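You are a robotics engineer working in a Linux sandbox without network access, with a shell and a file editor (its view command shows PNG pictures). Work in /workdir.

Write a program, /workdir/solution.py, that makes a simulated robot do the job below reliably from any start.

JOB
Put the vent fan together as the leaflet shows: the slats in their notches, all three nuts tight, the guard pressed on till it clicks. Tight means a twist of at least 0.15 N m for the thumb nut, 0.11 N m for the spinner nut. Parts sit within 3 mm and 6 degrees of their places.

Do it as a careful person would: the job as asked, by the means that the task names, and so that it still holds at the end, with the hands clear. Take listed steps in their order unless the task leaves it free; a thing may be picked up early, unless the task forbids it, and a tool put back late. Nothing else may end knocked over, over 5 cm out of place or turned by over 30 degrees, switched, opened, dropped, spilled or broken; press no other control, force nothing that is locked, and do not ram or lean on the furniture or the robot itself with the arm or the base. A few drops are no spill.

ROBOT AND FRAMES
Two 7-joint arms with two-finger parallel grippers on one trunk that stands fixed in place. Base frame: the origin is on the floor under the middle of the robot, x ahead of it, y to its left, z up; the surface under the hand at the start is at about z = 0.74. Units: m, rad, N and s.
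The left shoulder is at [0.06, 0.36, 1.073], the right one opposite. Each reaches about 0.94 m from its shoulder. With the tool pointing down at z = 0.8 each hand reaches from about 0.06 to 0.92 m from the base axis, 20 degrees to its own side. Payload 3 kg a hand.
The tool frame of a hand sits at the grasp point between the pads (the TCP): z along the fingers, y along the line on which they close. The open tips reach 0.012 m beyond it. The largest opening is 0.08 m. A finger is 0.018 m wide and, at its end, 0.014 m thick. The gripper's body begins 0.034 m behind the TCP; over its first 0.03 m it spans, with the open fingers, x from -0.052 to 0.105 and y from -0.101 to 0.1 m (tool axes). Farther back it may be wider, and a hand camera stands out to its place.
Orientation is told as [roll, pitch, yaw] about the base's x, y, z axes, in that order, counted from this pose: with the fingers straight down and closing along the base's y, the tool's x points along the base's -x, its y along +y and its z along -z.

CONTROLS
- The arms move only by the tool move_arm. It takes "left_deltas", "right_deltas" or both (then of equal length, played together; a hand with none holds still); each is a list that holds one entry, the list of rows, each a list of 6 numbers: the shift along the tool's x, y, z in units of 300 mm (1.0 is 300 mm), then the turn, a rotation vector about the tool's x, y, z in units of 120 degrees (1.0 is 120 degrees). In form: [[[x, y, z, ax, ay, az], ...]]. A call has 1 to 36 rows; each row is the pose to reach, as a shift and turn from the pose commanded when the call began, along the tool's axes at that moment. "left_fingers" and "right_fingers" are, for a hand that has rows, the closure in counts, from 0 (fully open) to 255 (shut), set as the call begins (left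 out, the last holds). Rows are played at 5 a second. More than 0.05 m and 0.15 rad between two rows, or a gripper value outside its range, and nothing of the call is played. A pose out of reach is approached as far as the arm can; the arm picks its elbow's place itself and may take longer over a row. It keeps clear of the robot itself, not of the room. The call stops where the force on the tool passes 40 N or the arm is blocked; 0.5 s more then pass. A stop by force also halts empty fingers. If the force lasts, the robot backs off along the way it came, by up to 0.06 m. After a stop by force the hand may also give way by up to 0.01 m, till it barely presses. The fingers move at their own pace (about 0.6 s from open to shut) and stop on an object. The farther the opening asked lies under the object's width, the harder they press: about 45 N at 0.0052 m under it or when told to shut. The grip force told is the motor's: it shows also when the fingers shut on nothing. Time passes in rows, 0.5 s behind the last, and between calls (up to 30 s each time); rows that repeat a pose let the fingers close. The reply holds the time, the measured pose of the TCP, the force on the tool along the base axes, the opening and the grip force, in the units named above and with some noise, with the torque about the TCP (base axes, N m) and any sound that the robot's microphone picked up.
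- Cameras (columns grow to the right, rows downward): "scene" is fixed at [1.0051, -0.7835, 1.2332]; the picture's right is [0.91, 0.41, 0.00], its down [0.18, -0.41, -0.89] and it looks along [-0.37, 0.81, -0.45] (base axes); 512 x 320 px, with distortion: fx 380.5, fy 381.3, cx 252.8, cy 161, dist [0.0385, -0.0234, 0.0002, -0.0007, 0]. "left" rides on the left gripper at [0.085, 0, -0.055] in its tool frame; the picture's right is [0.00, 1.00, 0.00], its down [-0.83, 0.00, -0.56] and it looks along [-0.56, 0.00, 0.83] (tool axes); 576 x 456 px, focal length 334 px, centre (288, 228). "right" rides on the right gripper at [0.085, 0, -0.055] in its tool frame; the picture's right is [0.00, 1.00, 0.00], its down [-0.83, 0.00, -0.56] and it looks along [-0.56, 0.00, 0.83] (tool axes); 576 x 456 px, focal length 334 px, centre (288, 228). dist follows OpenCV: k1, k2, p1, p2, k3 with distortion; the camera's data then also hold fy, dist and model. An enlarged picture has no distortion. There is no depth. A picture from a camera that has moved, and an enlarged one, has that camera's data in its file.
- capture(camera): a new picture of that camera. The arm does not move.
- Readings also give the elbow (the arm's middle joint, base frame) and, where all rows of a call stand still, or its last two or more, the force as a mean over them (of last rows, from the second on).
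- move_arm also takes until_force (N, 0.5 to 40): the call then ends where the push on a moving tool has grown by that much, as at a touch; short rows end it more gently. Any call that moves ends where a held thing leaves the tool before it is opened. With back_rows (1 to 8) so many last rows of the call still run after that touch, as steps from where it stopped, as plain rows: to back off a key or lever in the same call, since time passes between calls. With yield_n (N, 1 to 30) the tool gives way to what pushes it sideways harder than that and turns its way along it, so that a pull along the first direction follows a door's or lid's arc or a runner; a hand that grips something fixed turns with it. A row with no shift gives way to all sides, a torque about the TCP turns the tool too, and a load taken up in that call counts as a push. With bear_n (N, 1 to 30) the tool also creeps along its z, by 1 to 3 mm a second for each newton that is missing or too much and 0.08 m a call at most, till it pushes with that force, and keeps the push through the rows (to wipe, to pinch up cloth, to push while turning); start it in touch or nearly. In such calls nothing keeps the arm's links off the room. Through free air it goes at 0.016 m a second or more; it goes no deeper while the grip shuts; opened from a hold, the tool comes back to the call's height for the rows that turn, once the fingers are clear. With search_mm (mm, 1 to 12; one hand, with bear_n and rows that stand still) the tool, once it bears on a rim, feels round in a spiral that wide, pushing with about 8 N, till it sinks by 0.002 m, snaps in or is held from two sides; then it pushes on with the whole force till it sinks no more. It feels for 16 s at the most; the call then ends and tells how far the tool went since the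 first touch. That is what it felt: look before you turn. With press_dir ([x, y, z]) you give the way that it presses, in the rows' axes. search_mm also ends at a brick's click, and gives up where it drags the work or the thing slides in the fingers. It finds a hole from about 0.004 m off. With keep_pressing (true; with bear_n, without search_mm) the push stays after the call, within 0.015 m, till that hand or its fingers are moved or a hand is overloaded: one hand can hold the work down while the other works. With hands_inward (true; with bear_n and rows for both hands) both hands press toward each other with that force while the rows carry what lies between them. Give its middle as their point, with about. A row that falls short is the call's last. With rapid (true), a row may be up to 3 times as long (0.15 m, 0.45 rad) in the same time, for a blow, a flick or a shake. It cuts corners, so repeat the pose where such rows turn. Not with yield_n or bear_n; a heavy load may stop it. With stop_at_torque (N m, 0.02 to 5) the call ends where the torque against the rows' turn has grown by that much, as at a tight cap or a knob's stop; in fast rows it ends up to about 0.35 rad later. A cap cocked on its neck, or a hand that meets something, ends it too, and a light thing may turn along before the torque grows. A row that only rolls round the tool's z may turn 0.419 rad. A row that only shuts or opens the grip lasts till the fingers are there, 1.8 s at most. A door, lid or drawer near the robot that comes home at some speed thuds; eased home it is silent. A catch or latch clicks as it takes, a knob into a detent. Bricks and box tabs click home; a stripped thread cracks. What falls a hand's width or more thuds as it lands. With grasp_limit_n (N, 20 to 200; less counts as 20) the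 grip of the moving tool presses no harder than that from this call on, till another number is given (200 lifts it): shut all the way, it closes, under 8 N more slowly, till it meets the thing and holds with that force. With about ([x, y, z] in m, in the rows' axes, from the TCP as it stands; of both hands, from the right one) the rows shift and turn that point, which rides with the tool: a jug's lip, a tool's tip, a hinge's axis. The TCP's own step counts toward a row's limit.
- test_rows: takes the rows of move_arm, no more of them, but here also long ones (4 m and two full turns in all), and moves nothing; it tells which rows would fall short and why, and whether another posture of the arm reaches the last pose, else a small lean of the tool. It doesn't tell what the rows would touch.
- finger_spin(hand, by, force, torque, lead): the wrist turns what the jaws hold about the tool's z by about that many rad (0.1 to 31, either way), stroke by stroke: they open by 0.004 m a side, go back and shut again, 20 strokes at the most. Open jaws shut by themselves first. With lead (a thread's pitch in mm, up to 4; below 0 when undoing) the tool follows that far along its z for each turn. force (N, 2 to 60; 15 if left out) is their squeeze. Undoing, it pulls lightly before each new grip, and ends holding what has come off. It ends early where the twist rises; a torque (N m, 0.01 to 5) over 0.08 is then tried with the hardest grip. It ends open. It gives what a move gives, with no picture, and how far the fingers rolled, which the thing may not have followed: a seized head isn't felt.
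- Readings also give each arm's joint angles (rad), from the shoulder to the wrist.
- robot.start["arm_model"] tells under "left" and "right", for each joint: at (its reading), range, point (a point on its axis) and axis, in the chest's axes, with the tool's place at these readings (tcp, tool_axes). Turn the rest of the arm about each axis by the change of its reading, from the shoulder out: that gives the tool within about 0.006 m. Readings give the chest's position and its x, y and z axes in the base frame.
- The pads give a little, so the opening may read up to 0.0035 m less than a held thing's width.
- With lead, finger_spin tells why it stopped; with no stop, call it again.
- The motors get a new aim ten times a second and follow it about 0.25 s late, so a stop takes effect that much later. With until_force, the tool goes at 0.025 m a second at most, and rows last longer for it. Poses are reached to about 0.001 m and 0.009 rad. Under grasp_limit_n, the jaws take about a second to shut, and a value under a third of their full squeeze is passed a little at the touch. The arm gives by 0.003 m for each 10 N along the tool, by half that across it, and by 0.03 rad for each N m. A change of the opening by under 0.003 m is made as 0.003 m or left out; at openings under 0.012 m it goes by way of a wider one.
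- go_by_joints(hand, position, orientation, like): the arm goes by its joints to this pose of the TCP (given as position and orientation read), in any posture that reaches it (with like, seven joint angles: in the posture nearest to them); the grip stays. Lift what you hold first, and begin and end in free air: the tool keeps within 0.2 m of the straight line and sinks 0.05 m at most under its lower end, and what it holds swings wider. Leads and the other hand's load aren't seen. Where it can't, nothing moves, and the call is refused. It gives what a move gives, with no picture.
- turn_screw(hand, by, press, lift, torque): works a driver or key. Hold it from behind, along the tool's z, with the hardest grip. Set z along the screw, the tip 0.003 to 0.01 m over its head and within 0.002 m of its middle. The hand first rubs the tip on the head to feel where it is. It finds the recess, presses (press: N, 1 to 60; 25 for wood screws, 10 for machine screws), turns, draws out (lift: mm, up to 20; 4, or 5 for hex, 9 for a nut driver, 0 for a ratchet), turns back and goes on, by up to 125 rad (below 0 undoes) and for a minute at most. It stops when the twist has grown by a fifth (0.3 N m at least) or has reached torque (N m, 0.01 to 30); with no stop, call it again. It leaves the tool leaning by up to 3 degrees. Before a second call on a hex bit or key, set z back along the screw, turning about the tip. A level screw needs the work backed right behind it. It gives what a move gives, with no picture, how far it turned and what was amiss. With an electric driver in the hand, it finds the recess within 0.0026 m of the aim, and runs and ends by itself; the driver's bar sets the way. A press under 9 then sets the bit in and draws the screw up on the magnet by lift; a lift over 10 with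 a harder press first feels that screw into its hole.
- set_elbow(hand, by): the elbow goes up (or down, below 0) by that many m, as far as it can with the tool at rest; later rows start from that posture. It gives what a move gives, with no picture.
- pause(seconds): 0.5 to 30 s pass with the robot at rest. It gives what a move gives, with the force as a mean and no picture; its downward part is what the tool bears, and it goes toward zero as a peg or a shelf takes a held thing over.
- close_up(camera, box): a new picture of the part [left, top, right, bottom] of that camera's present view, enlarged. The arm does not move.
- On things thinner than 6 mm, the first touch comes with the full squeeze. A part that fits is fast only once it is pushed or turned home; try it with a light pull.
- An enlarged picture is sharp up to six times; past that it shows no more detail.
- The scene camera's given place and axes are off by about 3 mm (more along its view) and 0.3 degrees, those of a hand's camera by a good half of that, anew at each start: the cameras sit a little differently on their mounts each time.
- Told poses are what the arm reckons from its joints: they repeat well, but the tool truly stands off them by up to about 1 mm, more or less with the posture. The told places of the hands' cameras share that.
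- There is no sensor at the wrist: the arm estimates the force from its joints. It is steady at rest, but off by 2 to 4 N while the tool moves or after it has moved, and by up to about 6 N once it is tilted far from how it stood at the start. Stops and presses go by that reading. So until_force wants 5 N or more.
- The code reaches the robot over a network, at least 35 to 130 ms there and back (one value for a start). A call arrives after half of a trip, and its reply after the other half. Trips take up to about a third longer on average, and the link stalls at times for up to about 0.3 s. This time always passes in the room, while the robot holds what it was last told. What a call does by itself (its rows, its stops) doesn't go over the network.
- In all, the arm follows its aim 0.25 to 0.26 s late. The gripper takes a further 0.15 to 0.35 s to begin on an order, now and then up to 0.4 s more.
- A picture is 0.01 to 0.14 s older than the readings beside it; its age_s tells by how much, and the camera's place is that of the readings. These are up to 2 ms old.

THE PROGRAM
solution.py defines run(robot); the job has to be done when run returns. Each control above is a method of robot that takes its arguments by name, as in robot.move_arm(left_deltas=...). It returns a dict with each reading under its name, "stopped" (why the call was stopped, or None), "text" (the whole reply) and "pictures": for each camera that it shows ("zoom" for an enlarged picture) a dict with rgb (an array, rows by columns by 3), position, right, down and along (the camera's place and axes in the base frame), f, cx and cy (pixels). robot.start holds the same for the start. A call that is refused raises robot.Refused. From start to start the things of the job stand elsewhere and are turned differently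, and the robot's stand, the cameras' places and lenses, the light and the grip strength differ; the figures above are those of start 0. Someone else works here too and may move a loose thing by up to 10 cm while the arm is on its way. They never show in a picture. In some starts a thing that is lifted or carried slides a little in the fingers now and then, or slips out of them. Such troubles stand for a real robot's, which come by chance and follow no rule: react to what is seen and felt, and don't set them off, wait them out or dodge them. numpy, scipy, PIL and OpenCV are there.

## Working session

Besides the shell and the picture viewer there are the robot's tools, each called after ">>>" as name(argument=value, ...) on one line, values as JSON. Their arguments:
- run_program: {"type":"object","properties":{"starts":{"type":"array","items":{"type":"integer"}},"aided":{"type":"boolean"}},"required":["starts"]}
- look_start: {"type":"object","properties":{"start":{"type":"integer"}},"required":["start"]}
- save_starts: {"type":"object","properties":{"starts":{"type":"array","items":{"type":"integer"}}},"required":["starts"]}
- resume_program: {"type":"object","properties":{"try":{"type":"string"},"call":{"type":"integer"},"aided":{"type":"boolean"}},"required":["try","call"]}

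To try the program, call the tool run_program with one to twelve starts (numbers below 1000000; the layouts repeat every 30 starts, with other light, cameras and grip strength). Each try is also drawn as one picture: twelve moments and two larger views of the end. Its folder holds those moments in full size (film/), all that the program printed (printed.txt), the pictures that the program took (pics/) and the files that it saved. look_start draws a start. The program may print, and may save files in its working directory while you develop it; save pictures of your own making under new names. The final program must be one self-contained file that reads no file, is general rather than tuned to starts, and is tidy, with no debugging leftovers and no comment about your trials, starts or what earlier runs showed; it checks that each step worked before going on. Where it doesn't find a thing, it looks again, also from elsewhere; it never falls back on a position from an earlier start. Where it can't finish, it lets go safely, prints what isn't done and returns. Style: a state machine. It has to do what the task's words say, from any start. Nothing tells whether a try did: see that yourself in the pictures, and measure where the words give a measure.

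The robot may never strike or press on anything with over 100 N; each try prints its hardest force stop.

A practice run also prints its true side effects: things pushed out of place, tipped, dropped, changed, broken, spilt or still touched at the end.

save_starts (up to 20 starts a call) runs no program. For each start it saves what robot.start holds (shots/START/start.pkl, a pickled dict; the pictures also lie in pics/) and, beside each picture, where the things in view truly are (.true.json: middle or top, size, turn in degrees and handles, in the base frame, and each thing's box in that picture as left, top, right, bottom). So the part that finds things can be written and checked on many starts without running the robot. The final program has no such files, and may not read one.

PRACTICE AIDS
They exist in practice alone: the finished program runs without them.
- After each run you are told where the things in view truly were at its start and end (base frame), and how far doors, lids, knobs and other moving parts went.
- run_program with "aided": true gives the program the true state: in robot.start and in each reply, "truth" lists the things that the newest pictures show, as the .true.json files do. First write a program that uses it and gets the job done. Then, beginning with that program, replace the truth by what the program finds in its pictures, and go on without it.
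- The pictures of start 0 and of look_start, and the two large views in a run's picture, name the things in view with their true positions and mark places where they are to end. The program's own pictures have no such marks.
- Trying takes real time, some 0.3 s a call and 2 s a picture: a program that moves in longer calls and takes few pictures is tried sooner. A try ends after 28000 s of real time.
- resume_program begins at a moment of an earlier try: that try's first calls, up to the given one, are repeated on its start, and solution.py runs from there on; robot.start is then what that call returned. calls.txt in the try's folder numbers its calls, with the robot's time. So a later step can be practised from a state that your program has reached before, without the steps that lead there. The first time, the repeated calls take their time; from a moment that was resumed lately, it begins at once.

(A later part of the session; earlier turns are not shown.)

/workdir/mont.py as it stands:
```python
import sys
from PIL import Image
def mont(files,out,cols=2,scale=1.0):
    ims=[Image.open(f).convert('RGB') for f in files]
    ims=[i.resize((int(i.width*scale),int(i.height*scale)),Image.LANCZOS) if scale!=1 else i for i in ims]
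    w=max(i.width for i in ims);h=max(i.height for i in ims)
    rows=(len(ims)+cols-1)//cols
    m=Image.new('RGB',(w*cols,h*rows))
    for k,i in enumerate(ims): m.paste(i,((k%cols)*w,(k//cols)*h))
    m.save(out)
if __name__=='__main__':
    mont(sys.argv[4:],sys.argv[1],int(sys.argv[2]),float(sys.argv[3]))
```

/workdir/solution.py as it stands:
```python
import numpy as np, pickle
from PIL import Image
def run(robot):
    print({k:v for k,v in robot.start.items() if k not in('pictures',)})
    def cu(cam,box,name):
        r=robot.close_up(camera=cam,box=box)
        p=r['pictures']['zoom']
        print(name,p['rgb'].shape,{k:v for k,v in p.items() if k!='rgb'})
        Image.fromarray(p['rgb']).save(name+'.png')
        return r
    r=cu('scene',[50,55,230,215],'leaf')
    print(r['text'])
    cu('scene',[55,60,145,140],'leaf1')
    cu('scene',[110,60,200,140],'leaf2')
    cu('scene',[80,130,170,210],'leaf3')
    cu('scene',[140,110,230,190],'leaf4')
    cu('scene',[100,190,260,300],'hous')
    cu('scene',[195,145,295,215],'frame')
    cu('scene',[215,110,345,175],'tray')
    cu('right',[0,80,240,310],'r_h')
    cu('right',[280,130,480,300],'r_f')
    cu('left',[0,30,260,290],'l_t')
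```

View /tmp/a.png

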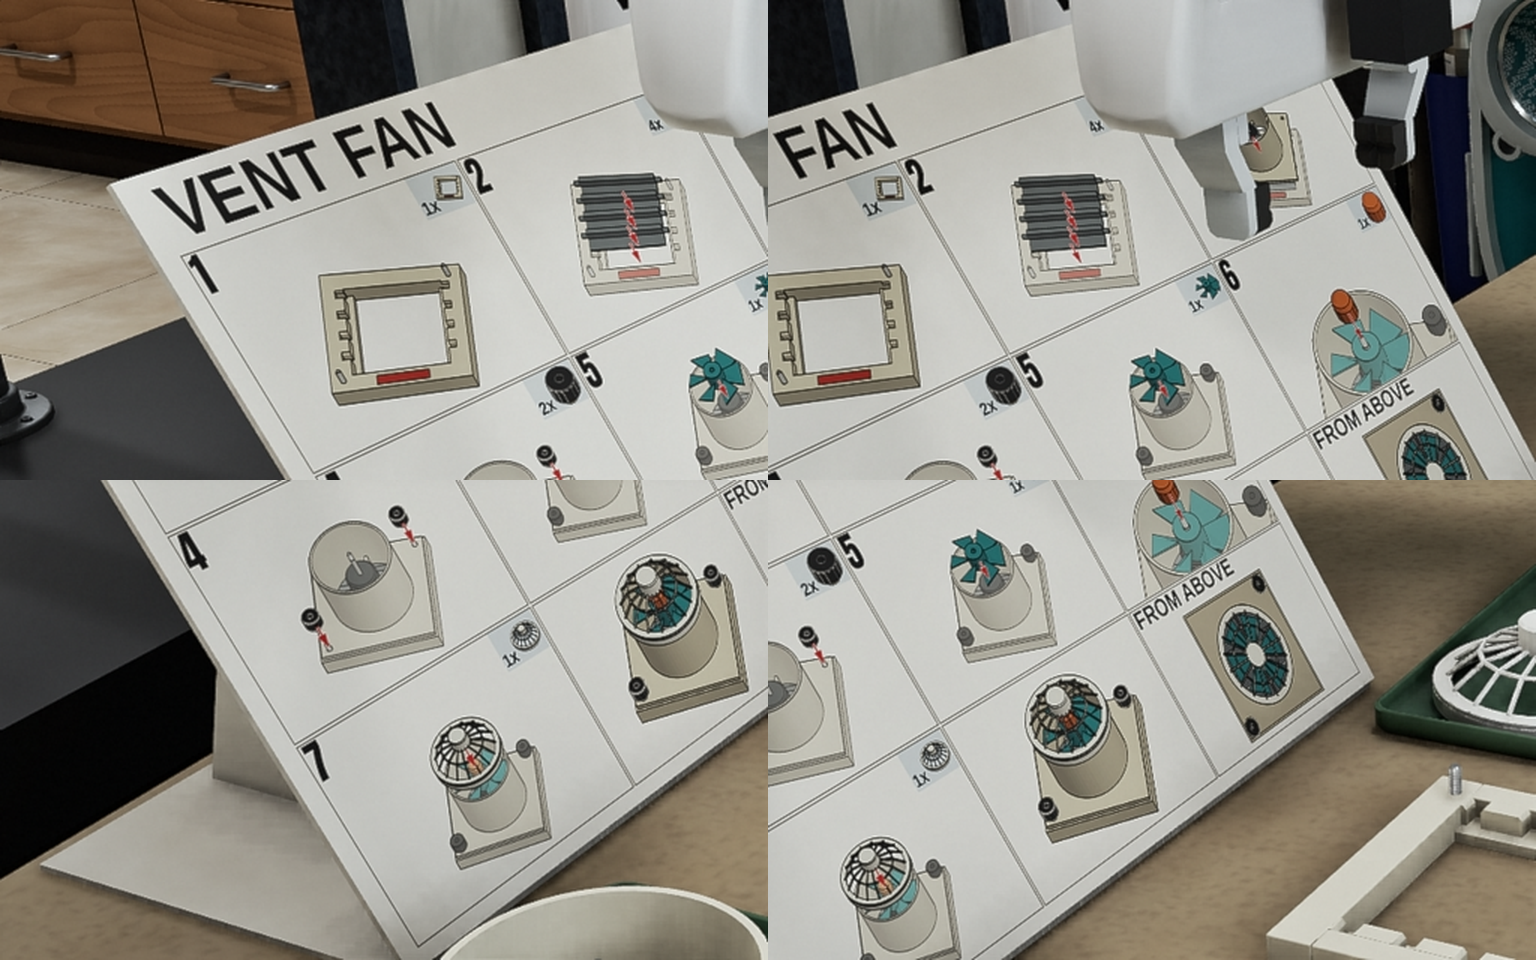

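View /tmp/b.png

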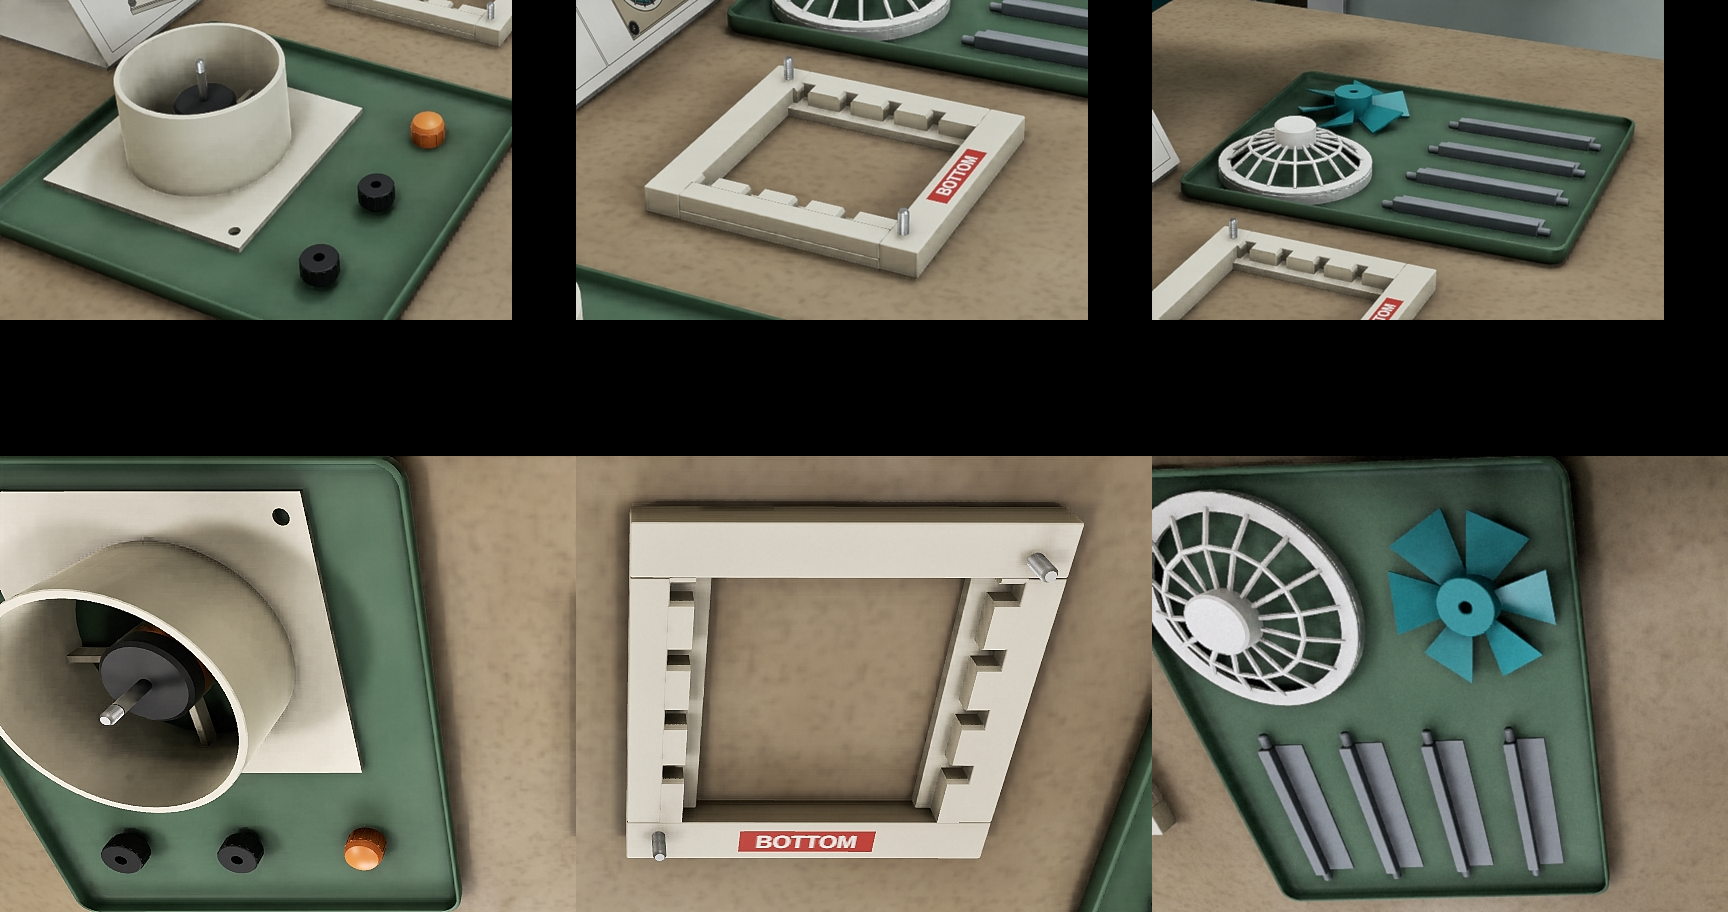

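```bash
cd /workdir; python3 mont.py /tmp/a.png 3 1 $(for i in 1 2 3 4 5 6 7 8 9 10 11 12; do echo shots/$i/pics/000_scene.png; done); python3 - <<'EOF'
import pickle,json
for s in range(15):
    d=pickle.load(open(f'shots/{s}/start.pkl','rb'))
    print('---',s,d['left_position'],d['left_orientation'],d['right_position'],d['right_orientation'],d['chest position'],d['chest axes'][0], d['pictures']['scene']['position'])
    T={}
    for c in('scene','left','right'):
        for t in json.load(open(f'shots/{s}/pics/000_{c}.true.json'))['things']:
            T[(t['name'],tuple(t['centre']))]=t
    print('; '.join(f"{t['name'].split()[-1] if 'nut' not in t['name'] else t['name'].split()[0]} {t['centre'][0]:.3f},{t['centre'][1]:.3f},{t['centre'][2]:.3f} {t['yaw']:.0f}" for t in T.values()))
EOF
```

```text
--- 0 [0.5516, 0.4275, 1.0387] [0.0, 0.0, 0.002] [0.5294, -0.1001, 1.0001] [0.0, 0.0, 0.0] [-0.0002, 0.0, 1.0731] [1.0, 0.0, 0.0] [ 1.0051 -0.7835  1.2332]
frame 0.644,-0.014,0.755 90; slat 0.711,0.174,0.749 -178; slat 0.710,0.229,0.749 -178; slat 0.708,0.284,0.749 -178; slat 0.707,0.339,0.749 -178; housing 0.592,-0.295,0.780 90; wheel 0.559,0.321,0.755 92; thumb 0.725,-0.370,0.752 90; thumb 0.725,-0.300,0.752 90; spinner 0.725,-0.225,0.753 90; guard 0.563,0.193,0.765 92; leaflet 0.372,-0.037,0.873 89; tray 0.640,-0.295,0.747 90; tray 0.641,0.255,0.747 92
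--- 1 [0.5083, 0.2914, 1.0646] [0.0, 0.002, 0.002] [0.546, -0.0989, 1.0418] [0.0, 0.0, 0.0] [-0.0, -0.0, 1.073] [1.0, 0.0, 0.0] [1.2816 0.7169 1.095 ]
frame 0.667,0.037,0.755 96; slat 0.758,0.202,0.749 180; slat 0.758,0.257,0.749 180; slat 0.758,0.312,0.749 180; slat 0.758,0.367,0.749 180; housing 0.642,-0.245,0.780 90; wheel 0.610,0.353,0.755 90; thumb 0.775,-0.320,0.752 90; thumb 0.775,-0.250,0.752 90; spinner 0.775,-0.175,0.753 90; guard 0.610,0.225,0.765 90; leaflet 0.428,0.026,0.873 90; tray 0.690,-0.245,0.747 90; tray 0.690,0.285,0.747 90
--- 2 [0.4934, 0.3023, 1.0086] [0.0, 0.0, 0.0] [0.5964, -0.1197, 1.0495] [0.0, 0.002, 0.0] [-0.0, 0.0001, 1.073] [1.0, 0.0, 0.0] [ 1.1016 -0.6472  1.255 ]
frame 0.610,0.020,0.755 90; slat 0.657,0.194,0.749 175; slat 0.661,0.249,0.749 175; slat 0.666,0.304,0.749 175; slat 0.670,0.359,0.749 175; housing 0.542,-0.245,0.780 90; wheel 0.522,0.357,0.755 85; thumb 0.675,-0.320,0.752 90; thumb 0.675,-0.250,0.752 90; spinner 0.675,-0.175,0.753 90; guard 0.511,0.229,0.765 85; tray 0.596,0.282,0.747 85; tray 0.590,-0.245,0.747 90; leaflet 0.309,-0.007,0.873 90
--- 3 [0.5234, 0.3337, 1.0367] [0.0, 0.0, 0.0] [0.6615, -0.121, 1.0683] [0.0, 0.0, 0.0] [0.0001, 0.0, 1.0728] [1.0, 0.0, 0.0] [ 1.1541 -0.6205  1.2805]
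frame 0.536,-0.001,0.755 -5; slat 0.664,0.211,0.749 178; slat 0.666,0.266,0.749 178; slat 0.667,0.321,0.749 178; slat 0.669,0.376,0.749 178; housing 0.533,-0.255,0.780 93; wheel 0.520,0.365,0.755 88; thumb 0.669,-0.323,0.752 93; thumb 0.666,-0.253,0.752 93; spinner 0.662,-0.178,0.753 93; guard 0.517,0.237,0.765 88; tray 0.598,0.295,0.747 88; tray 0.581,-0.253,0.747 93; leaflet 0.315,0.056,0.873 90
--- 4 [0.5152, 0.3033, 1.0781] [0.0, 0.0, 0.0] [0.543, -0.2219, 0.9941] [0.0, 0.0, -0.002] [-0.0, 0.0, 1.073] [1.0, 0.0, 0.0] [1.1658 0.6718 1.0593]
frame 0.592,-0.058,0.755 102; slat 0.662,0.115,0.749 178; slat 0.664,0.170,0.749 178; slat 0.666,0.225,0.749 178; slat 0.668,0.280,0.749 178; housing 0.532,-0.378,0.780 92; wheel 0.519,0.271,0.755 88; thumb 0.668,-0.447,0.752 92; thumb 0.665,-0.378,0.752 92; spinner 0.662,-0.303,0.753 92; guard 0.515,0.143,0.765 88; tray 0.580,-0.376,0.747 92; leaflet 0.318,-0.090,0.873 91; tray 0.597,0.200,0.747 88
--- 5 [0.5057, 0.4398, 0.9952] [0.0, 0.002, 0.0] [0.638, -0.1067, 1.0854] [0.0, 0.002, 0.0] [0.0001, -0.0001, 1.0731] [1.0, 0.0, 0.0] [ 1.1243 -0.6627  1.1891]
frame 0.646,0.097,0.755 94; slat 0.733,0.261,0.749 -176; slat 0.729,0.316,0.749 -176; slat 0.725,0.371,0.749 -176; slat 0.721,0.425,0.749 -176; housing 0.582,-0.199,0.780 90; wheel 0.575,0.400,0.755 94; thumb 0.716,-0.274,0.752 90; thumb 0.715,-0.204,0.752 90; spinner 0.715,-0.129,0.753 90; guard 0.584,0.273,0.765 94; tray 0.660,0.338,0.747 94; tray 0.630,-0.199,0.747 90; leaflet 0.374,0.038,0.873 90
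--- 6 [0.566, 0.2586, 0.9945] [0.0, 0.0, 0.0] [0.5218, -0.2035, 1.0134] [0.0, 0.0, 0.0] [-0.0001, 0.0002, 1.073] [1.0, 0.0, 0.0] [ 0.7587 -0.8778  1.261 ]
frame 0.602,-0.059,0.755 95; slat 0.658,0.102,0.749 180; slat 0.658,0.157,0.749 180; slat 0.658,0.212,0.749 180; slat 0.658,0.267,0.749 180; housing 0.536,-0.352,0.780 89; wheel 0.510,0.253,0.755 90; thumb 0.667,-0.430,0.752 89; thumb 0.669,-0.360,0.752 89; spinner 0.671,-0.285,0.753 89; guard 0.510,0.125,0.765 90; tray 0.590,0.185,0.747 90; leaflet 0.316,-0.191,0.873 88; tray 0.584,-0.353,0.747 89
--- 7 [0.4177, 0.3005, 1.0795] [0.0, 0.0, 0.0] [0.5354, -0.1481, 0.9931] [0.0, 0.0, 0.0] [0.0001, -0.0002, 1.073] [1.0, 0.0, 0.0] [1.2398 0.6117 1.1454]
frame 0.596,-0.011,0.755 93; slat 0.674,0.172,0.749 -174; slat 0.668,0.226,0.749 -174; slat 0.661,0.281,0.749 -174; slat 0.655,0.336,0.749 -174; housing 0.536,-0.306,0.780 87; wheel 0.510,0.305,0.755 96; thumb 0.665,-0.388,0.752 87; thumb 0.668,-0.318,0.752 87; spinner 0.672,-0.243,0.753 87; guard 0.524,0.178,0.765 96; leaflet 0.309,-0.045,0.873 90; tray 0.584,-0.309,0.747 87; tray 0.597,0.246,0.747 96
--- 8 [0.4961, 0.2899, 1.0554] [0.0, -0.002, -0.002] [0.6264, -0.1974, 0.98] [0.0, 0.0, 0.0] [-0.0, 0.0001, 1.0729] [1.0, 0.0, 0.0] [1.3154 0.6138 1.2037]
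frame 0.643,-0.039,0.755 -9; slat 0.762,0.164,0.749 178; slat 0.764,0.219,0.749 178; slat 0.766,0.274,0.749 178; slat 0.768,0.329,0.749 178; housing 0.642,-0.295,0.780 90; wheel 0.620,0.321,0.755 88; thumb 0.775,-0.370,0.752 90; thumb 0.775,-0.300,0.752 90; spinner 0.775,-0.225,0.753 90; guard 0.615,0.193,0.765 88; tray 0.690,-0.295,0.747 90; leaflet 0.418,-0.046,0.873 89; tray 0.697,0.249,0.747 88
--- 9 [0.545, 0.2953, 1.0019] [0.0, 0.0, 0.002] [0.6606, -0.1842, 1.0576] [-0.002, 0.0, -0.002] [0.0001, -0.0001, 1.073] [1.0, 0.0, 0.0] [0.9412 0.815  1.0718]
frame 0.593,-0.040,0.755 68; slat 0.720,0.157,0.749 -176; slat 0.717,0.212,0.749 -176; slat 0.713,0.267,0.749 -176; slat 0.709,0.322,0.749 -176; housing 0.585,-0.301,0.780 90; wheel 0.563,0.298,0.755 94; thumb 0.717,-0.377,0.752 90; thumb 0.718,-0.307,0.752 90; spinner 0.718,-0.232,0.753 90; guard 0.571,0.171,0.765 94; tray 0.647,0.236,0.747 94; tray 0.633,-0.301,0.747 90; leaflet 0.366,-0.061,0.873 89
--- 10 [0.5119, 0.4611, 1.0129] [0.0, 0.002, 0.0] [0.4255, -0.5668, 0.9973] [0.0, 0.0, -0.002] [0.0001, -0.0002, 1.073] [1.0, 0.0, 0.0] [ 1.2986 -1.2181  1.4938]
frame 0.760,0.070,0.755 90; slat 0.809,0.238,0.749 175; slat 0.814,0.293,0.749 175; slat 0.818,0.348,0.749 175; slat 0.823,0.402,0.749 175; housing 0.684,-0.212,0.780 87; wheel 0.674,0.400,0.755 85; thumb 0.813,-0.294,0.752 87; thumb 0.817,-0.224,0.752 87; spinner 0.821,-0.149,0.753 87; guard 0.663,0.273,0.765 85; tray 0.748,0.326,0.747 85; leaflet 0.463,0.061,0.873 92
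--- 11 [0.4766, 0.2638, 1.0636] [0.0, 0.0, 0.0] [0.5762, -0.1345, 1.086] [0.0, 0.0, 0.0] [0.0001, 0.0, 1.0729] [1.0, 0.0, 0.0] [ 1.24   -0.6625  1.1276]
frame 0.691,0.044,0.755 95; slat 0.764,0.204,0.749 -178; slat 0.763,0.259,0.749 -178; slat 0.761,0.314,0.749 -178; slat 0.759,0.369,0.749 -178; housing 0.642,-0.256,0.780 90; wheel 0.612,0.350,0.755 92; thumb 0.775,-0.331,0.752 90; thumb 0.775,-0.261,0.752 90; spinner 0.775,-0.186,0.753 90; guard 0.616,0.222,0.765 92; leaflet 0.422,0.002,0.873 89; tray 0.690,-0.256,0.747 90; tray 0.694,0.284,0.747 92
--- 12 [0.4806, 0.2706, 1.0773] [0.0, 0.0, 0.0] [0.4016, -0.6042, 0.9843] [0.0, 0.0, 0.0] [0.0001, -0.0, 1.073] [1.0, 0.0, 0.0] [ 1.3842 -0.8392  1.317 ]
frame 0.735,-0.021,0.755 96; slat 0.827,0.163,0.749 180; slat 0.827,0.218,0.749 180; slat 0.827,0.273,0.749 180; slat 0.827,0.328,0.749 180; housing 0.690,-0.297,0.780 90; wheel 0.679,0.315,0.755 90; thumb 0.823,-0.372,0.752 90; thumb 0.823,-0.302,0.752 90; spinner 0.823,-0.227,0.753 90; guard 0.679,0.187,0.765 90; leaflet 0.467,-0.058,0.873 91; tray 0.759,0.246,0.747 90
--- 13 [0.3332, 0.6784, 0.9791] [0.0, 0.0, 0.0] [0.6031, -0.1643, 1.0451] [0.0, 0.0, 0.0] [0.0, -0.0001, 1.0731] [1.0, 0.0, 0.0] [ 1.4676 -1.0489  1.2969]
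frame 0.685,-0.075,0.755 84; slat 0.832,0.174,0.749 -176; slat 0.828,0.229,0.749 -176; slat 0.824,0.283,0.749 -176; slat 0.820,0.338,0.749 -176; housing 0.679,-0.319,0.780 91; wheel 0.674,0.313,0.755 94; thumb 0.814,-0.391,0.752 91; thumb 0.812,-0.321,0.752 91; spinner 0.811,-0.246,0.753 91; guard 0.683,0.185,0.765 94; leaflet 0.461,-0.022,0.873 90; tray 0.727,-0.317,0.747 91
--- 14 [0.4587, 0.4408, 0.9972] [0.0, 0.002, 0.002] [0.408, -0.0469, 1.0757] [0.0, 0.0, -0.002] [0.0001, 0.0001, 1.0731] [1.0, 0.0, 0.0] [ 0.8833 -0.754   1.0885]
frame 0.600,0.089,0.755 90; slat 0.659,0.268,0.749 179; slat 0.660,0.323,0.749 179; slat 0.661,0.378,0.749 179; slat 0.663,0.433,0.749 179; housing 0.527,-0.202,0.780 89; wheel 0.514,0.422,0.755 89; thumb 0.659,-0.279,0.752 89; thumb 0.660,-0.209,0.752 89; spinner 0.661,-0.134,0.753 89; guard 0.511,0.294,0.765 89; leaflet 0.307,-0.004,0.873 90; tray 0.593,0.352,0.747 89; tray 0.575,-0.203,0.747 89
```

View /tmp/a.png

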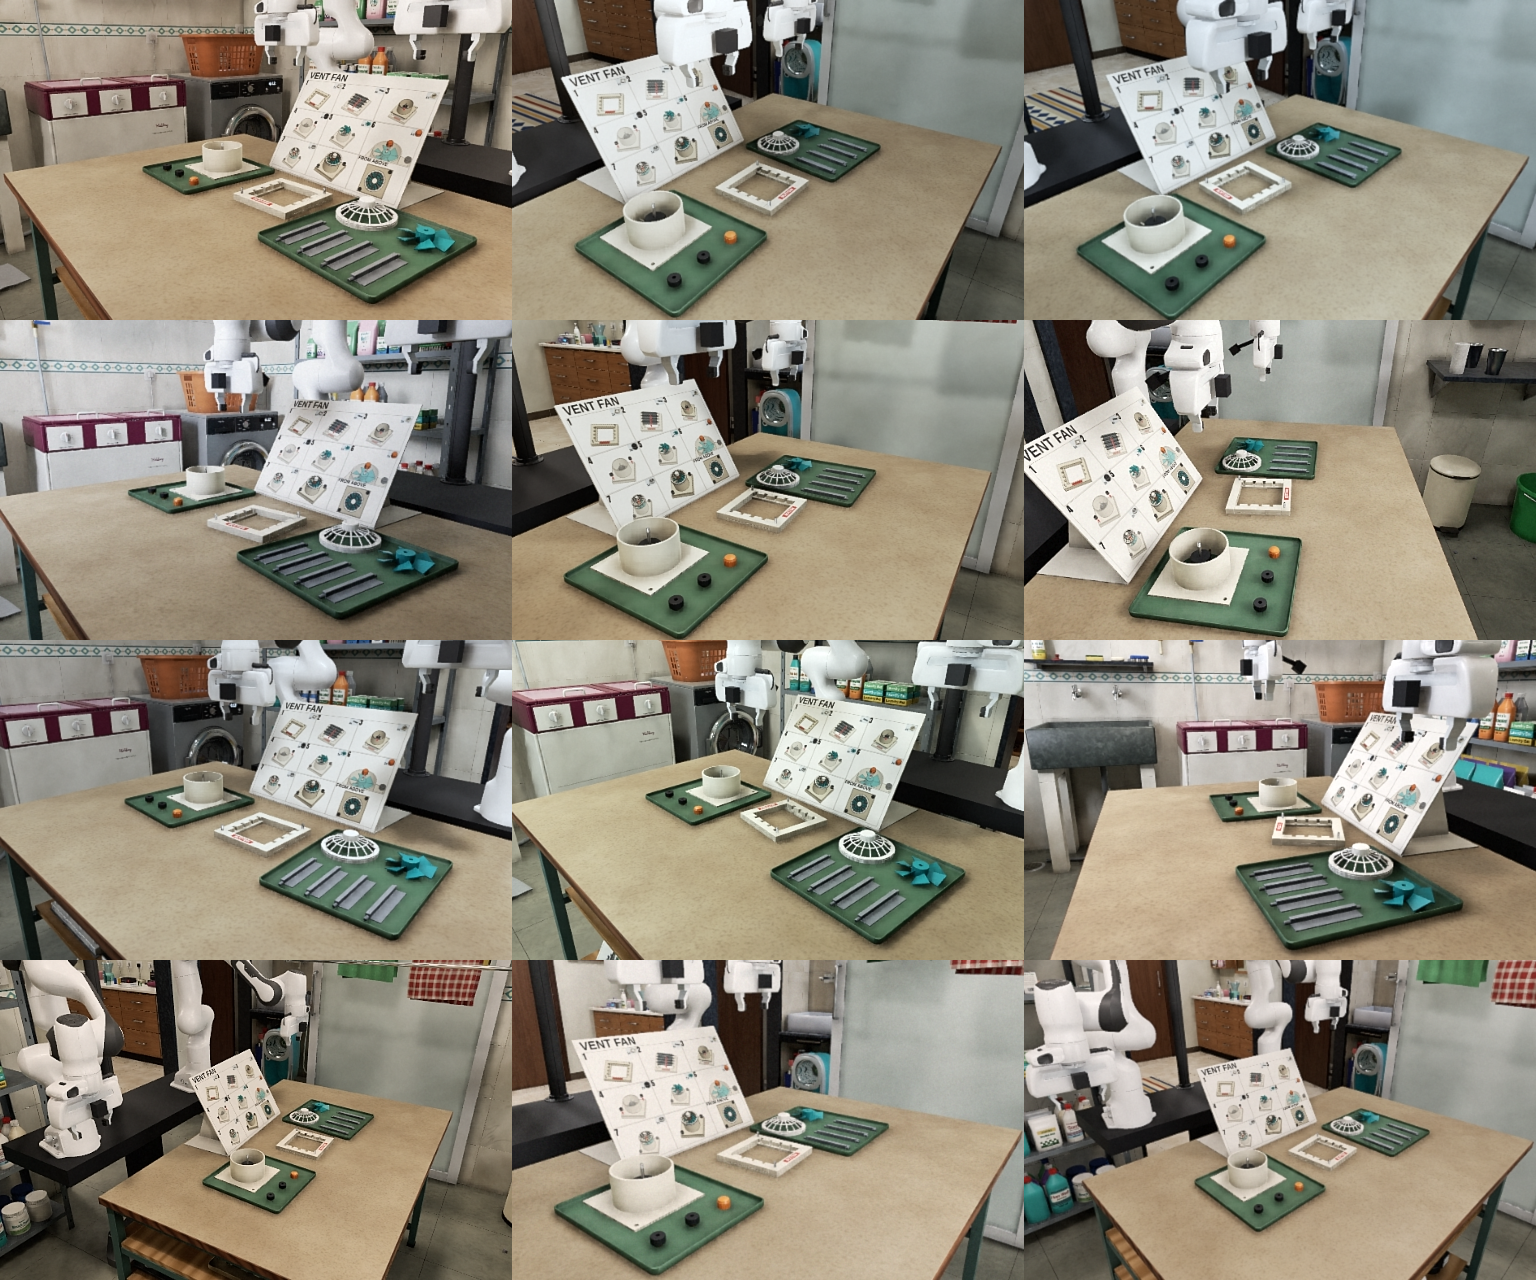

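```bash
mkdir -p /workdir/dev; cd /workdir/dev; cat > base.py <<'EOF'
import numpy as np, pickle, time, cv2
from PIL import Image
from scipy.spatial.transform import Rotation as Rot
R0=np.diag([-1.,1.,-1.])
def ori(yaw,pitch=0,roll=0): return Rot.from_euler('xyz',[roll,pitch,yaw]).as_matrix()@R0
class B:
    def __init__(s,robot):
        s.r=robot; s.last=robot.start; s.n=0
    def pose(s,h):
        return np.array(s.last[h+'_position']), Rot.from_euler('xyz',s.last[h+'_orientation']).as_matrix()@R0
    def call(s,name,**k):
        t=time.time()
        s.last=r=getattr(s.r,name)(**k)
        h=k.get('hand') or ('left' if 'left_deltas' in k else 'right')
        extra=[l for l in r['text'].split('\n') if not l.startswith(('left_','right_','chest','time_s'))]
        print(f"{name} {h} t={r['time_s']} p={r[h+'_position']} o={r[h+'_orientation']} F={r[h+'_ft_force']} T={r[h+'_ft_torque']} op={r[h+'_opening']} g={r[h+'_gripper_force']} stop={r['stopped']} {extra} pics={list(r.get('pictures',{}))}")
        return r
    def rows(s,h,p,R,step=0.04,astep=0.13,hold=0,rv=None):
        p0,Rc=s.pose(h)
        d=Rc.T@(np.array(p)-p0)
        if rv is None: rv=Rot.from_matrix(Rc.T@R).as_rotvec()
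        n=max(1,int(np.ceil(max(np.linalg.norm(d)/step,np.linalg.norm(rv)/astep))))
        rows=[[*(d*(i/n)/0.3),*(rv*(i/n)/(2*np.pi/3))] for i in range(1,n+1)]
        rows+= [rows[-1]]*hold
        return [[float(x) for x in r] for r in rows]
    def move(s,h,p,R,fingers=None,step=0.04,hold=0,rv=None,**k):
        rows=s.rows(h,p,R,step,hold=hold,rv=rv)
        if fingers is not None: k[h+'_fingers']=fingers
        return s.call('move_arm',**{h+'_deltas':[rows]},**k)
    def shot(s,cam,name,box=None):
        r=s.r.capture(camera=cam) if box is None else s.r.close_up(camera=cam,box=box)
        p=r['pictures'][cam if box is None else 'zoom']
        p={k:v for k,v in p.items()}
        Image.fromarray(p['rgb']).save(name+'.png'); pickle.dump(p,open(name+'.pkl','wb'))
        return p
    def look(s,h,target,dist,yaw,pitch=0.,roll=0.):
        R=ori(yaw,pitch,roll)
        along=R@np.array([-0.5628,0,0.8266])
        p=np.array(target)-along*dist-R@np.array([0.085,0,-0.055])
        return p,R
def truth(robot,name):
    return [t for t in robot.start['truth'] if t['name']==name]
EOF
cat > e1.py <<'EOF'
def zoombox(k,cx=288,cy=228): return [int(cx-288/k),int(cy-228/k),int(cx+288/k),int(cy+228/k)]
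def run(robot):
    b=B(robot)
    h='right'
    b.move(h,[0.62,-0.1,1.08],ori(0))
    b.move(h,[0.64,-0.1,1.08],ori(1.57))
    b.move(h,[0.64,-0.05,1.05],ori(3.1))
    print(b.last['text'])
    p,R=b.look(h,[0.38,-0.037,0.88],0.33,np.pi-0.001,0.35)
    b.move(h,p,R)
    b.shot(h,'leaf')
    for i,cx in enumerate((130,288,446)):
        for j,cy in enumerate((130,228,326)):
            b.shot(h,f'leaf_{i}{j}',zoombox(3.2,cx,cy))
    b.move(h,[0.64,-0.05,1.05],ori(3.1))
    b.move(h,[0.64,-0.1,1.05],ori(1.57))
    b.move(h,[0.64,-0.1,1.05],ori(0))
    # frame
    for nm,pitch,d in(('a',0.,0.22),('b',0.6,0.22)):
        p,R=b.look(h,[0.644,-0.014,0.756],d,0,pitch)
        b.move(h,p,R,hold=2)
        b.shot(h,'fr_'+nm)
        b.shot(h,'frz_'+nm,zoombox(1.7))
    b.move(h,[0.64,-0.2,1.0],ori(0))
    for nm,pitch,d in(('a',0.,0.25),('b',0.6,0.25)):
        p,R=b.look(h,[0.592,-0.295,0.78],d,0,pitch)
        b.move(h,p,R,hold=2)
        b.shot(h,'ho_'+nm)
        b.shot(h,'hoz_'+nm,zoombox(1.7))
        b.shot(h,'hozz_'+nm,zoombox(5))
    b.move(h,[0.64,-0.3,1.0],ori(0))
    h='left'
    for nm,t,yaw,pitch,d in(('sl_a',[0.71,0.229,0.749],0,0.,0.2),('sl_b',[0.71,0.229,0.749],0,0.6,0.2),('sl_c',[0.71,0.229,0.749],-1.57,0.,0.2),('wh_a',[0.559,0.321,0.755],0,0,0.2),('wh_b',[0.559,0.321,0.755],0,0.6,0.2),('gu_b',[0.563,0.193,0.765],0,0.6,0.22)):
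        p,R=b.look(h,t,d,yaw,pitch)
        b.move(h,p,R,hold=2)
        b.shot(h,nm)
        b.shot(h,nm+'z',zoombox(2))
EOF
cat base.py e1.py > ../solution.py
```

```text
(no output)
```

>>> run_program(starts=[0], aided=true)

```text
start 0: the program ran to its end; ended at 52 s after 51 calls; force stops 0; side effects: none; picture: runs/003_start0/film.png
truly, at the start (base frame, m): louvre frame middle [0.644, -0.014, 0.755], turned 90.0 degrees; louvre slat middle [0.711, 0.174, 0.749], turned -178.0 degrees; louvre slat middle [0.71, 0.229, 0.749], turned -178.0 degrees; louvre slat middle [0.708, 0.284, 0.749], turned -178.0 degrees; louvre slat middle [0.707, 0.339, 0.749], turned -178.0 degrees; motor housing middle [0.592, -0.295, 0.78], turned 90.0 degrees; fan wheel middle [0.559, 0.321, 0.755], turned 92.0 degrees; thumb nut middle [0.725, -0.37, 0.752], turned 90.0 degrees; thumb nut middle [0.725, -0.3, 0.752], turned 90.0 degrees; spinner nut middle [0.725, -0.225, 0.753], turned 90.0 degrees; finger guard middle [0.563, 0.193, 0.765], turned 92.0 degrees; fan leaflet middle [0.372, -0.037, 0.873], turned 89.0 degrees; fan housing tray middle [0.64, -0.295, 0.747], turned 90.0 degrees; slat tray middle [0.641, 0.255, 0.747], turned 92.0 degrees
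truly, at the end (base frame, m): louvre frame middle [0.644, -0.014, 0.755], turned 90.0 degrees; louvre slat middle [0.711, 0.174, 0.749], turned -178.0 degrees; louvre slat middle [0.71, 0.229, 0.749], turned -178.0 degrees; louvre slat middle [0.708, 0.284, 0.749], turned -178.0 degrees; louvre slat middle [0.707, 0.339, 0.749], turned -178.0 degrees; motor housing middle [0.592, -0.295, 0.78], turned 90.0 degrees; fan wheel middle [0.559, 0.321, 0.755], turned 92.0 degrees; thumb nut middle [0.725, -0.37, 0.752], turned 90.0 degrees; thumb nut middle [0.725, -0.3, 0.752], turned 90.0 degrees; spinner nut middle [0.725, -0.225, 0.753], turned 90.0 degrees; finger guard middle [0.563, 0.193, 0.765], turned 92.0 degrees; slat tray middle [0.641, 0.255, 0.747], turned 92.0 degrees; fan housing tray middle [0.64, -0.295, 0.747], turned 90.0 degrees; fan leaflet middle [0.372, -0.037, 0.873], turned 89.0 degrees
0.1 stop=None ['right hand out of reach, approached as far as the arm can: row 5 (row 5: the arm is stretched; short by 0.011 m and 0.087 rad)', "right joints allow a turn about the tool's z of: [1.571, -4.189]"] pics=[]
move_arm right t=26.5 p=[0.6409, -0.2002, 1.0011] o=[0.002, 0.005, 0.0] F=[1.0, 1.5, -0.2] T=[-0.21, 0.05, 0.04] op=0.0799 g=0.0 stop=None ["right joints allow a turn about the tool's z of: [1.745, -4.014]"] pics=[]
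move_arm right t=28.3 p=[0.5357, -0.2948, 0.931] o=[-0.002, -0.002, 0.0] F=[1.8, 2.5, 0.8] T=[-0.17, 0.19, -0.08] op=0.0799 g=0.0 stop=None ["right joints allow a turn about the tool's z of: [1.92, -3.665]"] pics=[]
move_arm right t=31.0 p=[0.632, -0.2952, 0.9367] o=[0.004, 0.599, 0.0] F=[0.1, 2.6, -2.3] T=[-0.45, 0.28, 0.14] op=0.0799 g=0.0 stop=None ["right joints allow a turn about the tool's z of: [2.618, -4.363]"] pics=[]
move_arm right t=33.3 p=[0.6406, -0.3, 1.0001] o=[0.0, 0.004, -0.004] F=[1.2, 0.2, -1.2] T=[-0.11, 0.16, -0.01] op=0.0799 g=0.0 stop=None ["right joints allow a turn about the tool's z of: [1.92, -3.84]"] pics=[]
move_arm left t=35.9 p=[0.682, 0.2291, 0.8599] o=[0.0, 0.0, 0.002] F=[-1.5, 1.5, -0.9] T=[-0.22, -0.21, 0.07] op=0.0799 g=0.0 stop=None ["left joints allow a turn about the tool's z of: [4.363, -2.443]"] pics=[]
move_arm left t=38.1 p=[0.7396, 0.2285, 0.8565] o=[-0.002, 0.517, 0.0] F=[-1.3, -2.0, 1.5] T=[-0.04, -0.34, -0.13] op=0.0799 g=0.0 stop=None ['left hand out of reach, approached as far as the arm can: row 5 (row 5: the arm is stretched; short by 0.01 m and 0.087 rad)', "left joints allow a turn about the tool's z of: [4.014, -1.92]"] pics=[]
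move_arm left t=42.3 p=[0.7103, 0.2572, 0.8593] o=[0.0, 0.004, -1.576] F=[-2.0, -0.5, -0.3] T=[0.08, -0.27, 0.06] op=0.0799 g=0.0 stop=None ["left joints allow a turn about the tool's z of: [2.793, -4.014]"] pics=[]
move_arm left t=46.4 p=[0.5314, 0.3206, 0.865] o=[-0.003, -0.005, 0.003] F=[0.5, 0.3, -0.8] T=[0.06, -0.02, 0.01] op=0.0799 g=0.1 stop=None ["left joints allow a turn about the tool's z of: [4.363, -2.094]"] pics=[]
move_arm left t=48.9 p=[0.5986, 0.3206, 0.8611] o=[0.001, 0.602, 0.004] F=[-0.9, 0.7, -0.7] T=[-0.29, -0.08, -0.01] op=0.0799 g=0.2 stop=None ["left joints allow a turn about the tool's z of: [4.363, -2.094]"] pics=[]
move_arm left t=51.2 p=[0.6017, 0.193, 0.8922] o=[0.001, 0.602, 0.002] F=[1.2, 1.1, -0.1] T=[-0.39, 0.14, 0.02] op=0.0799 g=0.0 stop=None ["left joints allow a turn about the tool's z of: [4.538, -1.92]"] pics=[]
```

```bash
cd /workdir/runs/003_start0; head -40 printed.txt | cut -c1-330; python3 ../../mont.py /tmp/a.png 3 1 leaf_00.png leaf_10.png leaf_20.png leaf_01.png leaf_11.png leaf_21.png leaf_02.png leaf_12.png leaf.png; python3 -c "
from PIL import Image
Image.open('/tmp/a.png').rotate(180).save('/tmp/a2.png')"
```

```text
move_arm right t=1.4 p=[0.6198, -0.1, 1.0799] o=[0.0, 0.002, 0.0] F=[1.2, 1.3, 0.2] T=[-0.37, 0.06, -0.17] op=0.0799 g=0.2 stop=None ["right joints allow a turn about the tool's z of: [1.571, -4.189]"] pics=[]
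move_arm right t=4.5 p=[0.6401, -0.0998, 1.0801] o=[0.0, 0.002, 1.574] F=[0.4, 1.2, 1.0] T=[-0.23, 0.13, -0.05] op=0.0799 g=0.0 stop=None ["right joints allow a turn about the tool's z of: [3.316, -2.618]"] pics=[]
move_arm right t=7.5 p=[0.6408, -0.0497, 1.0503] o=[-0.005, 0.0, 3.096] F=[1.1, 0.4, 0.9] T=[-0.08, 0.07, 0.11] op=0.0799 g=0.1 stop=None ["right joints allow a turn about the tool's z of: [4.712, -1.222]"] pics=[]
time_s: 7.5
left_position: [0.5517, 0.4275, 1.0386]
left_orientation: [0.0, 0.0, 0.002]
left_ft_force: [-1.4, 0.5, -1.6]
left_ft_torque: [-0.11, -0.05, 0.06]
left_opening: 0.0799
left_gripper_force: 0.0
left_joint angles: [-0.141, -0.115, 0.005, 2.292, 0.002, 0.965, -0.136]
left_elbow: [0.1051, 0.366, 1.396]
right_position: [0.6408, -0.0497, 1.0503]
right_orientation: [-0.005, 0.0, 3.096]
right_ft_force: [1.1, 0.4, 0.9]
right_ft_torque: [-0.08, 0.07, 0.11]
right_opening: 0.0799
right_gripper_force: 0.1
right_joint angles: [0.155, 0.375, 0.389, 1.646, -0.148, 1.148, -2.515]
right_elbow: [0.24, -0.3002, 1.3391]
right joints allow a turn about the tool's z of: [4.712, -1.222]
chest position: [-0.0001, 0.0, 1.0731]
chest axes: [[1.0, 0.0, -0.0002], [0.0, 1.0, 0.0], [0.0002, 0.0, 1.0]]
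move_arm right t=9.5 p=[0.399, -0.0379, 1.118] o=[0.003, 0.354, -3.14] F=[4.6, 0.1, 0.7] T=[0.03, 0.6, 0.04] op=0.0799 g=0.0 stop=None ["right joints allow a turn about the tool's z of: [5.236, -1.396]"] pics=[]
move_arm right t=13.8 p=[0.6406, -0.0502, 1.0499] o=[0.0, -0.003, 3.096] F=[0.8, 2.3, 0.8] T=[-0.42, 0.1, -0.07] op=0.0799 g=0.0 stop=None ["right joints allow a turn about the tool's z of: [4.712, -1.222]"] pics=[]
move_arm right t=16.8 p=[0.6394, -0.0993, 1.0496] o=[0.0, 0.0, 1.572] F=[2.3, 6.6, -0.2] T=[-0.72, 0.37, 0.1] op=0.0799 g=0.1 stop=None ["right joints allow a turn about the tool's z of: [3.316, -2.618]"] pics=[]
move_arm right t=19.9 p=[0.6403, -0.1003, 1.0505] o=[0.002, -0.002, 0.0] F=[0.4, 0.0, 1.8] T=[-0.19, 0.12, 0.03] op=0.0799 g=0.1 stop=None ["right joints allow a turn about the tool's z of: [1.745, -4.189]"] pics=[]
move_arm right t=21.9 p=[0.6053, -0.0145, 0.8821] o=[0.0, 0.0, 0.002] F=[0.8, 0.1, -0.5] T=[-0.02, 0.11, 0.02] op=0.0799 g=0.1 stop=None ["right joints allow a turn about the tool's z of: [2.094, -4.712]"] pics=[]
move_arm right t=24.1 p=[0.6721, -0.0141, 0.8825] o=[-0.002, 0.515, -0.002] F=[0.4, 1.2, -0.1] T=[-0.2, 0.18, 0.02] op=0.0799 g=0.1 stop=None ['right hand out of reach, approached as far as the arm can: row 5 (row 5: the arm is stretched; short by 0.011 m and 0.087 rad)', "right joints allow a turn about the tool's z of: [1.571,
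move_arm right t=26.5 p=[0.6409, -0.2002, 1.0011] o=[0.002, 0.005, 0.0] F=[1.0, 1.5, -0.2] T=[-0.21, 0.05, 0.04] op=0.0799 g=0.0 stop=None ["right joints allow a turn about the tool's z of: [1.745, -4.014]"] pics=[]
move_arm right t=28.3 p=[0.5357, -0.2948, 0.931] o=[-0.002, -0.002, 0.0] F=[1.8, 2.5, 0.8] T=[-0.17, 0.19, -0.08] op=0.0799 g=0.0 stop=None ["right joints allow a turn about the tool's z of: [1.92, -3.665]"] pics=[]
move_arm right t=31.0 p=[0.632, -0.2952, 0.9367] o=[0.004, 0.599, 0.0] F=[0.1, 2.6, -2.3] T=[-0.45, 0.28, 0.14] op=0.0799 g=0.0 stop=None ["right joints allow a turn about the tool's z of: [2.618, -4.363]"] pics=[]
move_arm right t=33.3 p=[0.6406, -0.3, 1.0001] o=[0.0, 0.004, -0.004] F=[1.2, 0.2, -1.2] T=[-0.11, 0.16, -0.01] op=0.0799 g=0.0 stop=None ["right joints allow a turn about the tool's z of: [1.92, -3.84]"] pics=[]
move_arm left t=35.9 p=[0.682, 0.2291, 0.8599] o=[0.0, 0.0, 0.002] F=[-1.5, 1.5, -0.9] T=[-0.22, -0.21, 0.07] op=0.0799 g=0.0 stop=None ["left joints allow a turn about the tool's z of: [4.363, -2.443]"] pics=[]
move_arm left t=38.1 p=[0.7396, 0.2285, 0.8565] o=[-0.002, 0.517, 0.0] F=[-1.3, -2.0, 1.5] T=[-0.04, -0.34, -0.13] op=0.0799 g=0.0 stop=None ['left hand out of reach, approached as far as the arm can: row 5 (row 5: the arm is stretched; short by 0.01 m and 0.087 rad)', "left joints allow a turn about the tool's z of: [4.014, -1.
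move_arm left t=42.3 p=[0.7103, 0.2572, 0.8593] o=[0.0, 0.004, -1.576] F=[-2.0, -0.5, -0.3] T=[0.08, -0.27, 0.06] op=0.0799 g=0.0 stop=None ["left joints allow a turn about the tool's z of: [2.793, -4.014]"] pics=[]
move_arm left t=46.4 p=[0.5314, 0.3206, 0.865] o=[-0.003, -0.005, 0.003] F=[0.5, 0.3, -0.8] T=[0.06, -0.02, 0.01] op=0.0799 g=0.1 stop=None ["left joints allow a turn about the tool's z of: [4.363, -2.094]"] pics=[]
move_arm left t=48.9 p=[0.5986, 0.3206, 0.8611] o=[0.001, 0.602, 0.004] F=[-0.9, 0.7, -0.7] T=[-0.29, -0.08, -0.01] op=0.0799 g=0.2 stop=None ["left joints allow a turn about the tool's z of: [4.363, -2.094]"] pics=[]
move_arm left t=51.2 p=[0.6017, 0.193, 0.8922] o=[0.001, 0.602, 0.002] F=[1.2, 1.1, -0.1] T=[-0.39, 0.14, 0.02] op=0.0799 g=0.0 stop=None ["left joints allow a turn about the tool's z of: [4.538, -1.92]"] pics=[]
```

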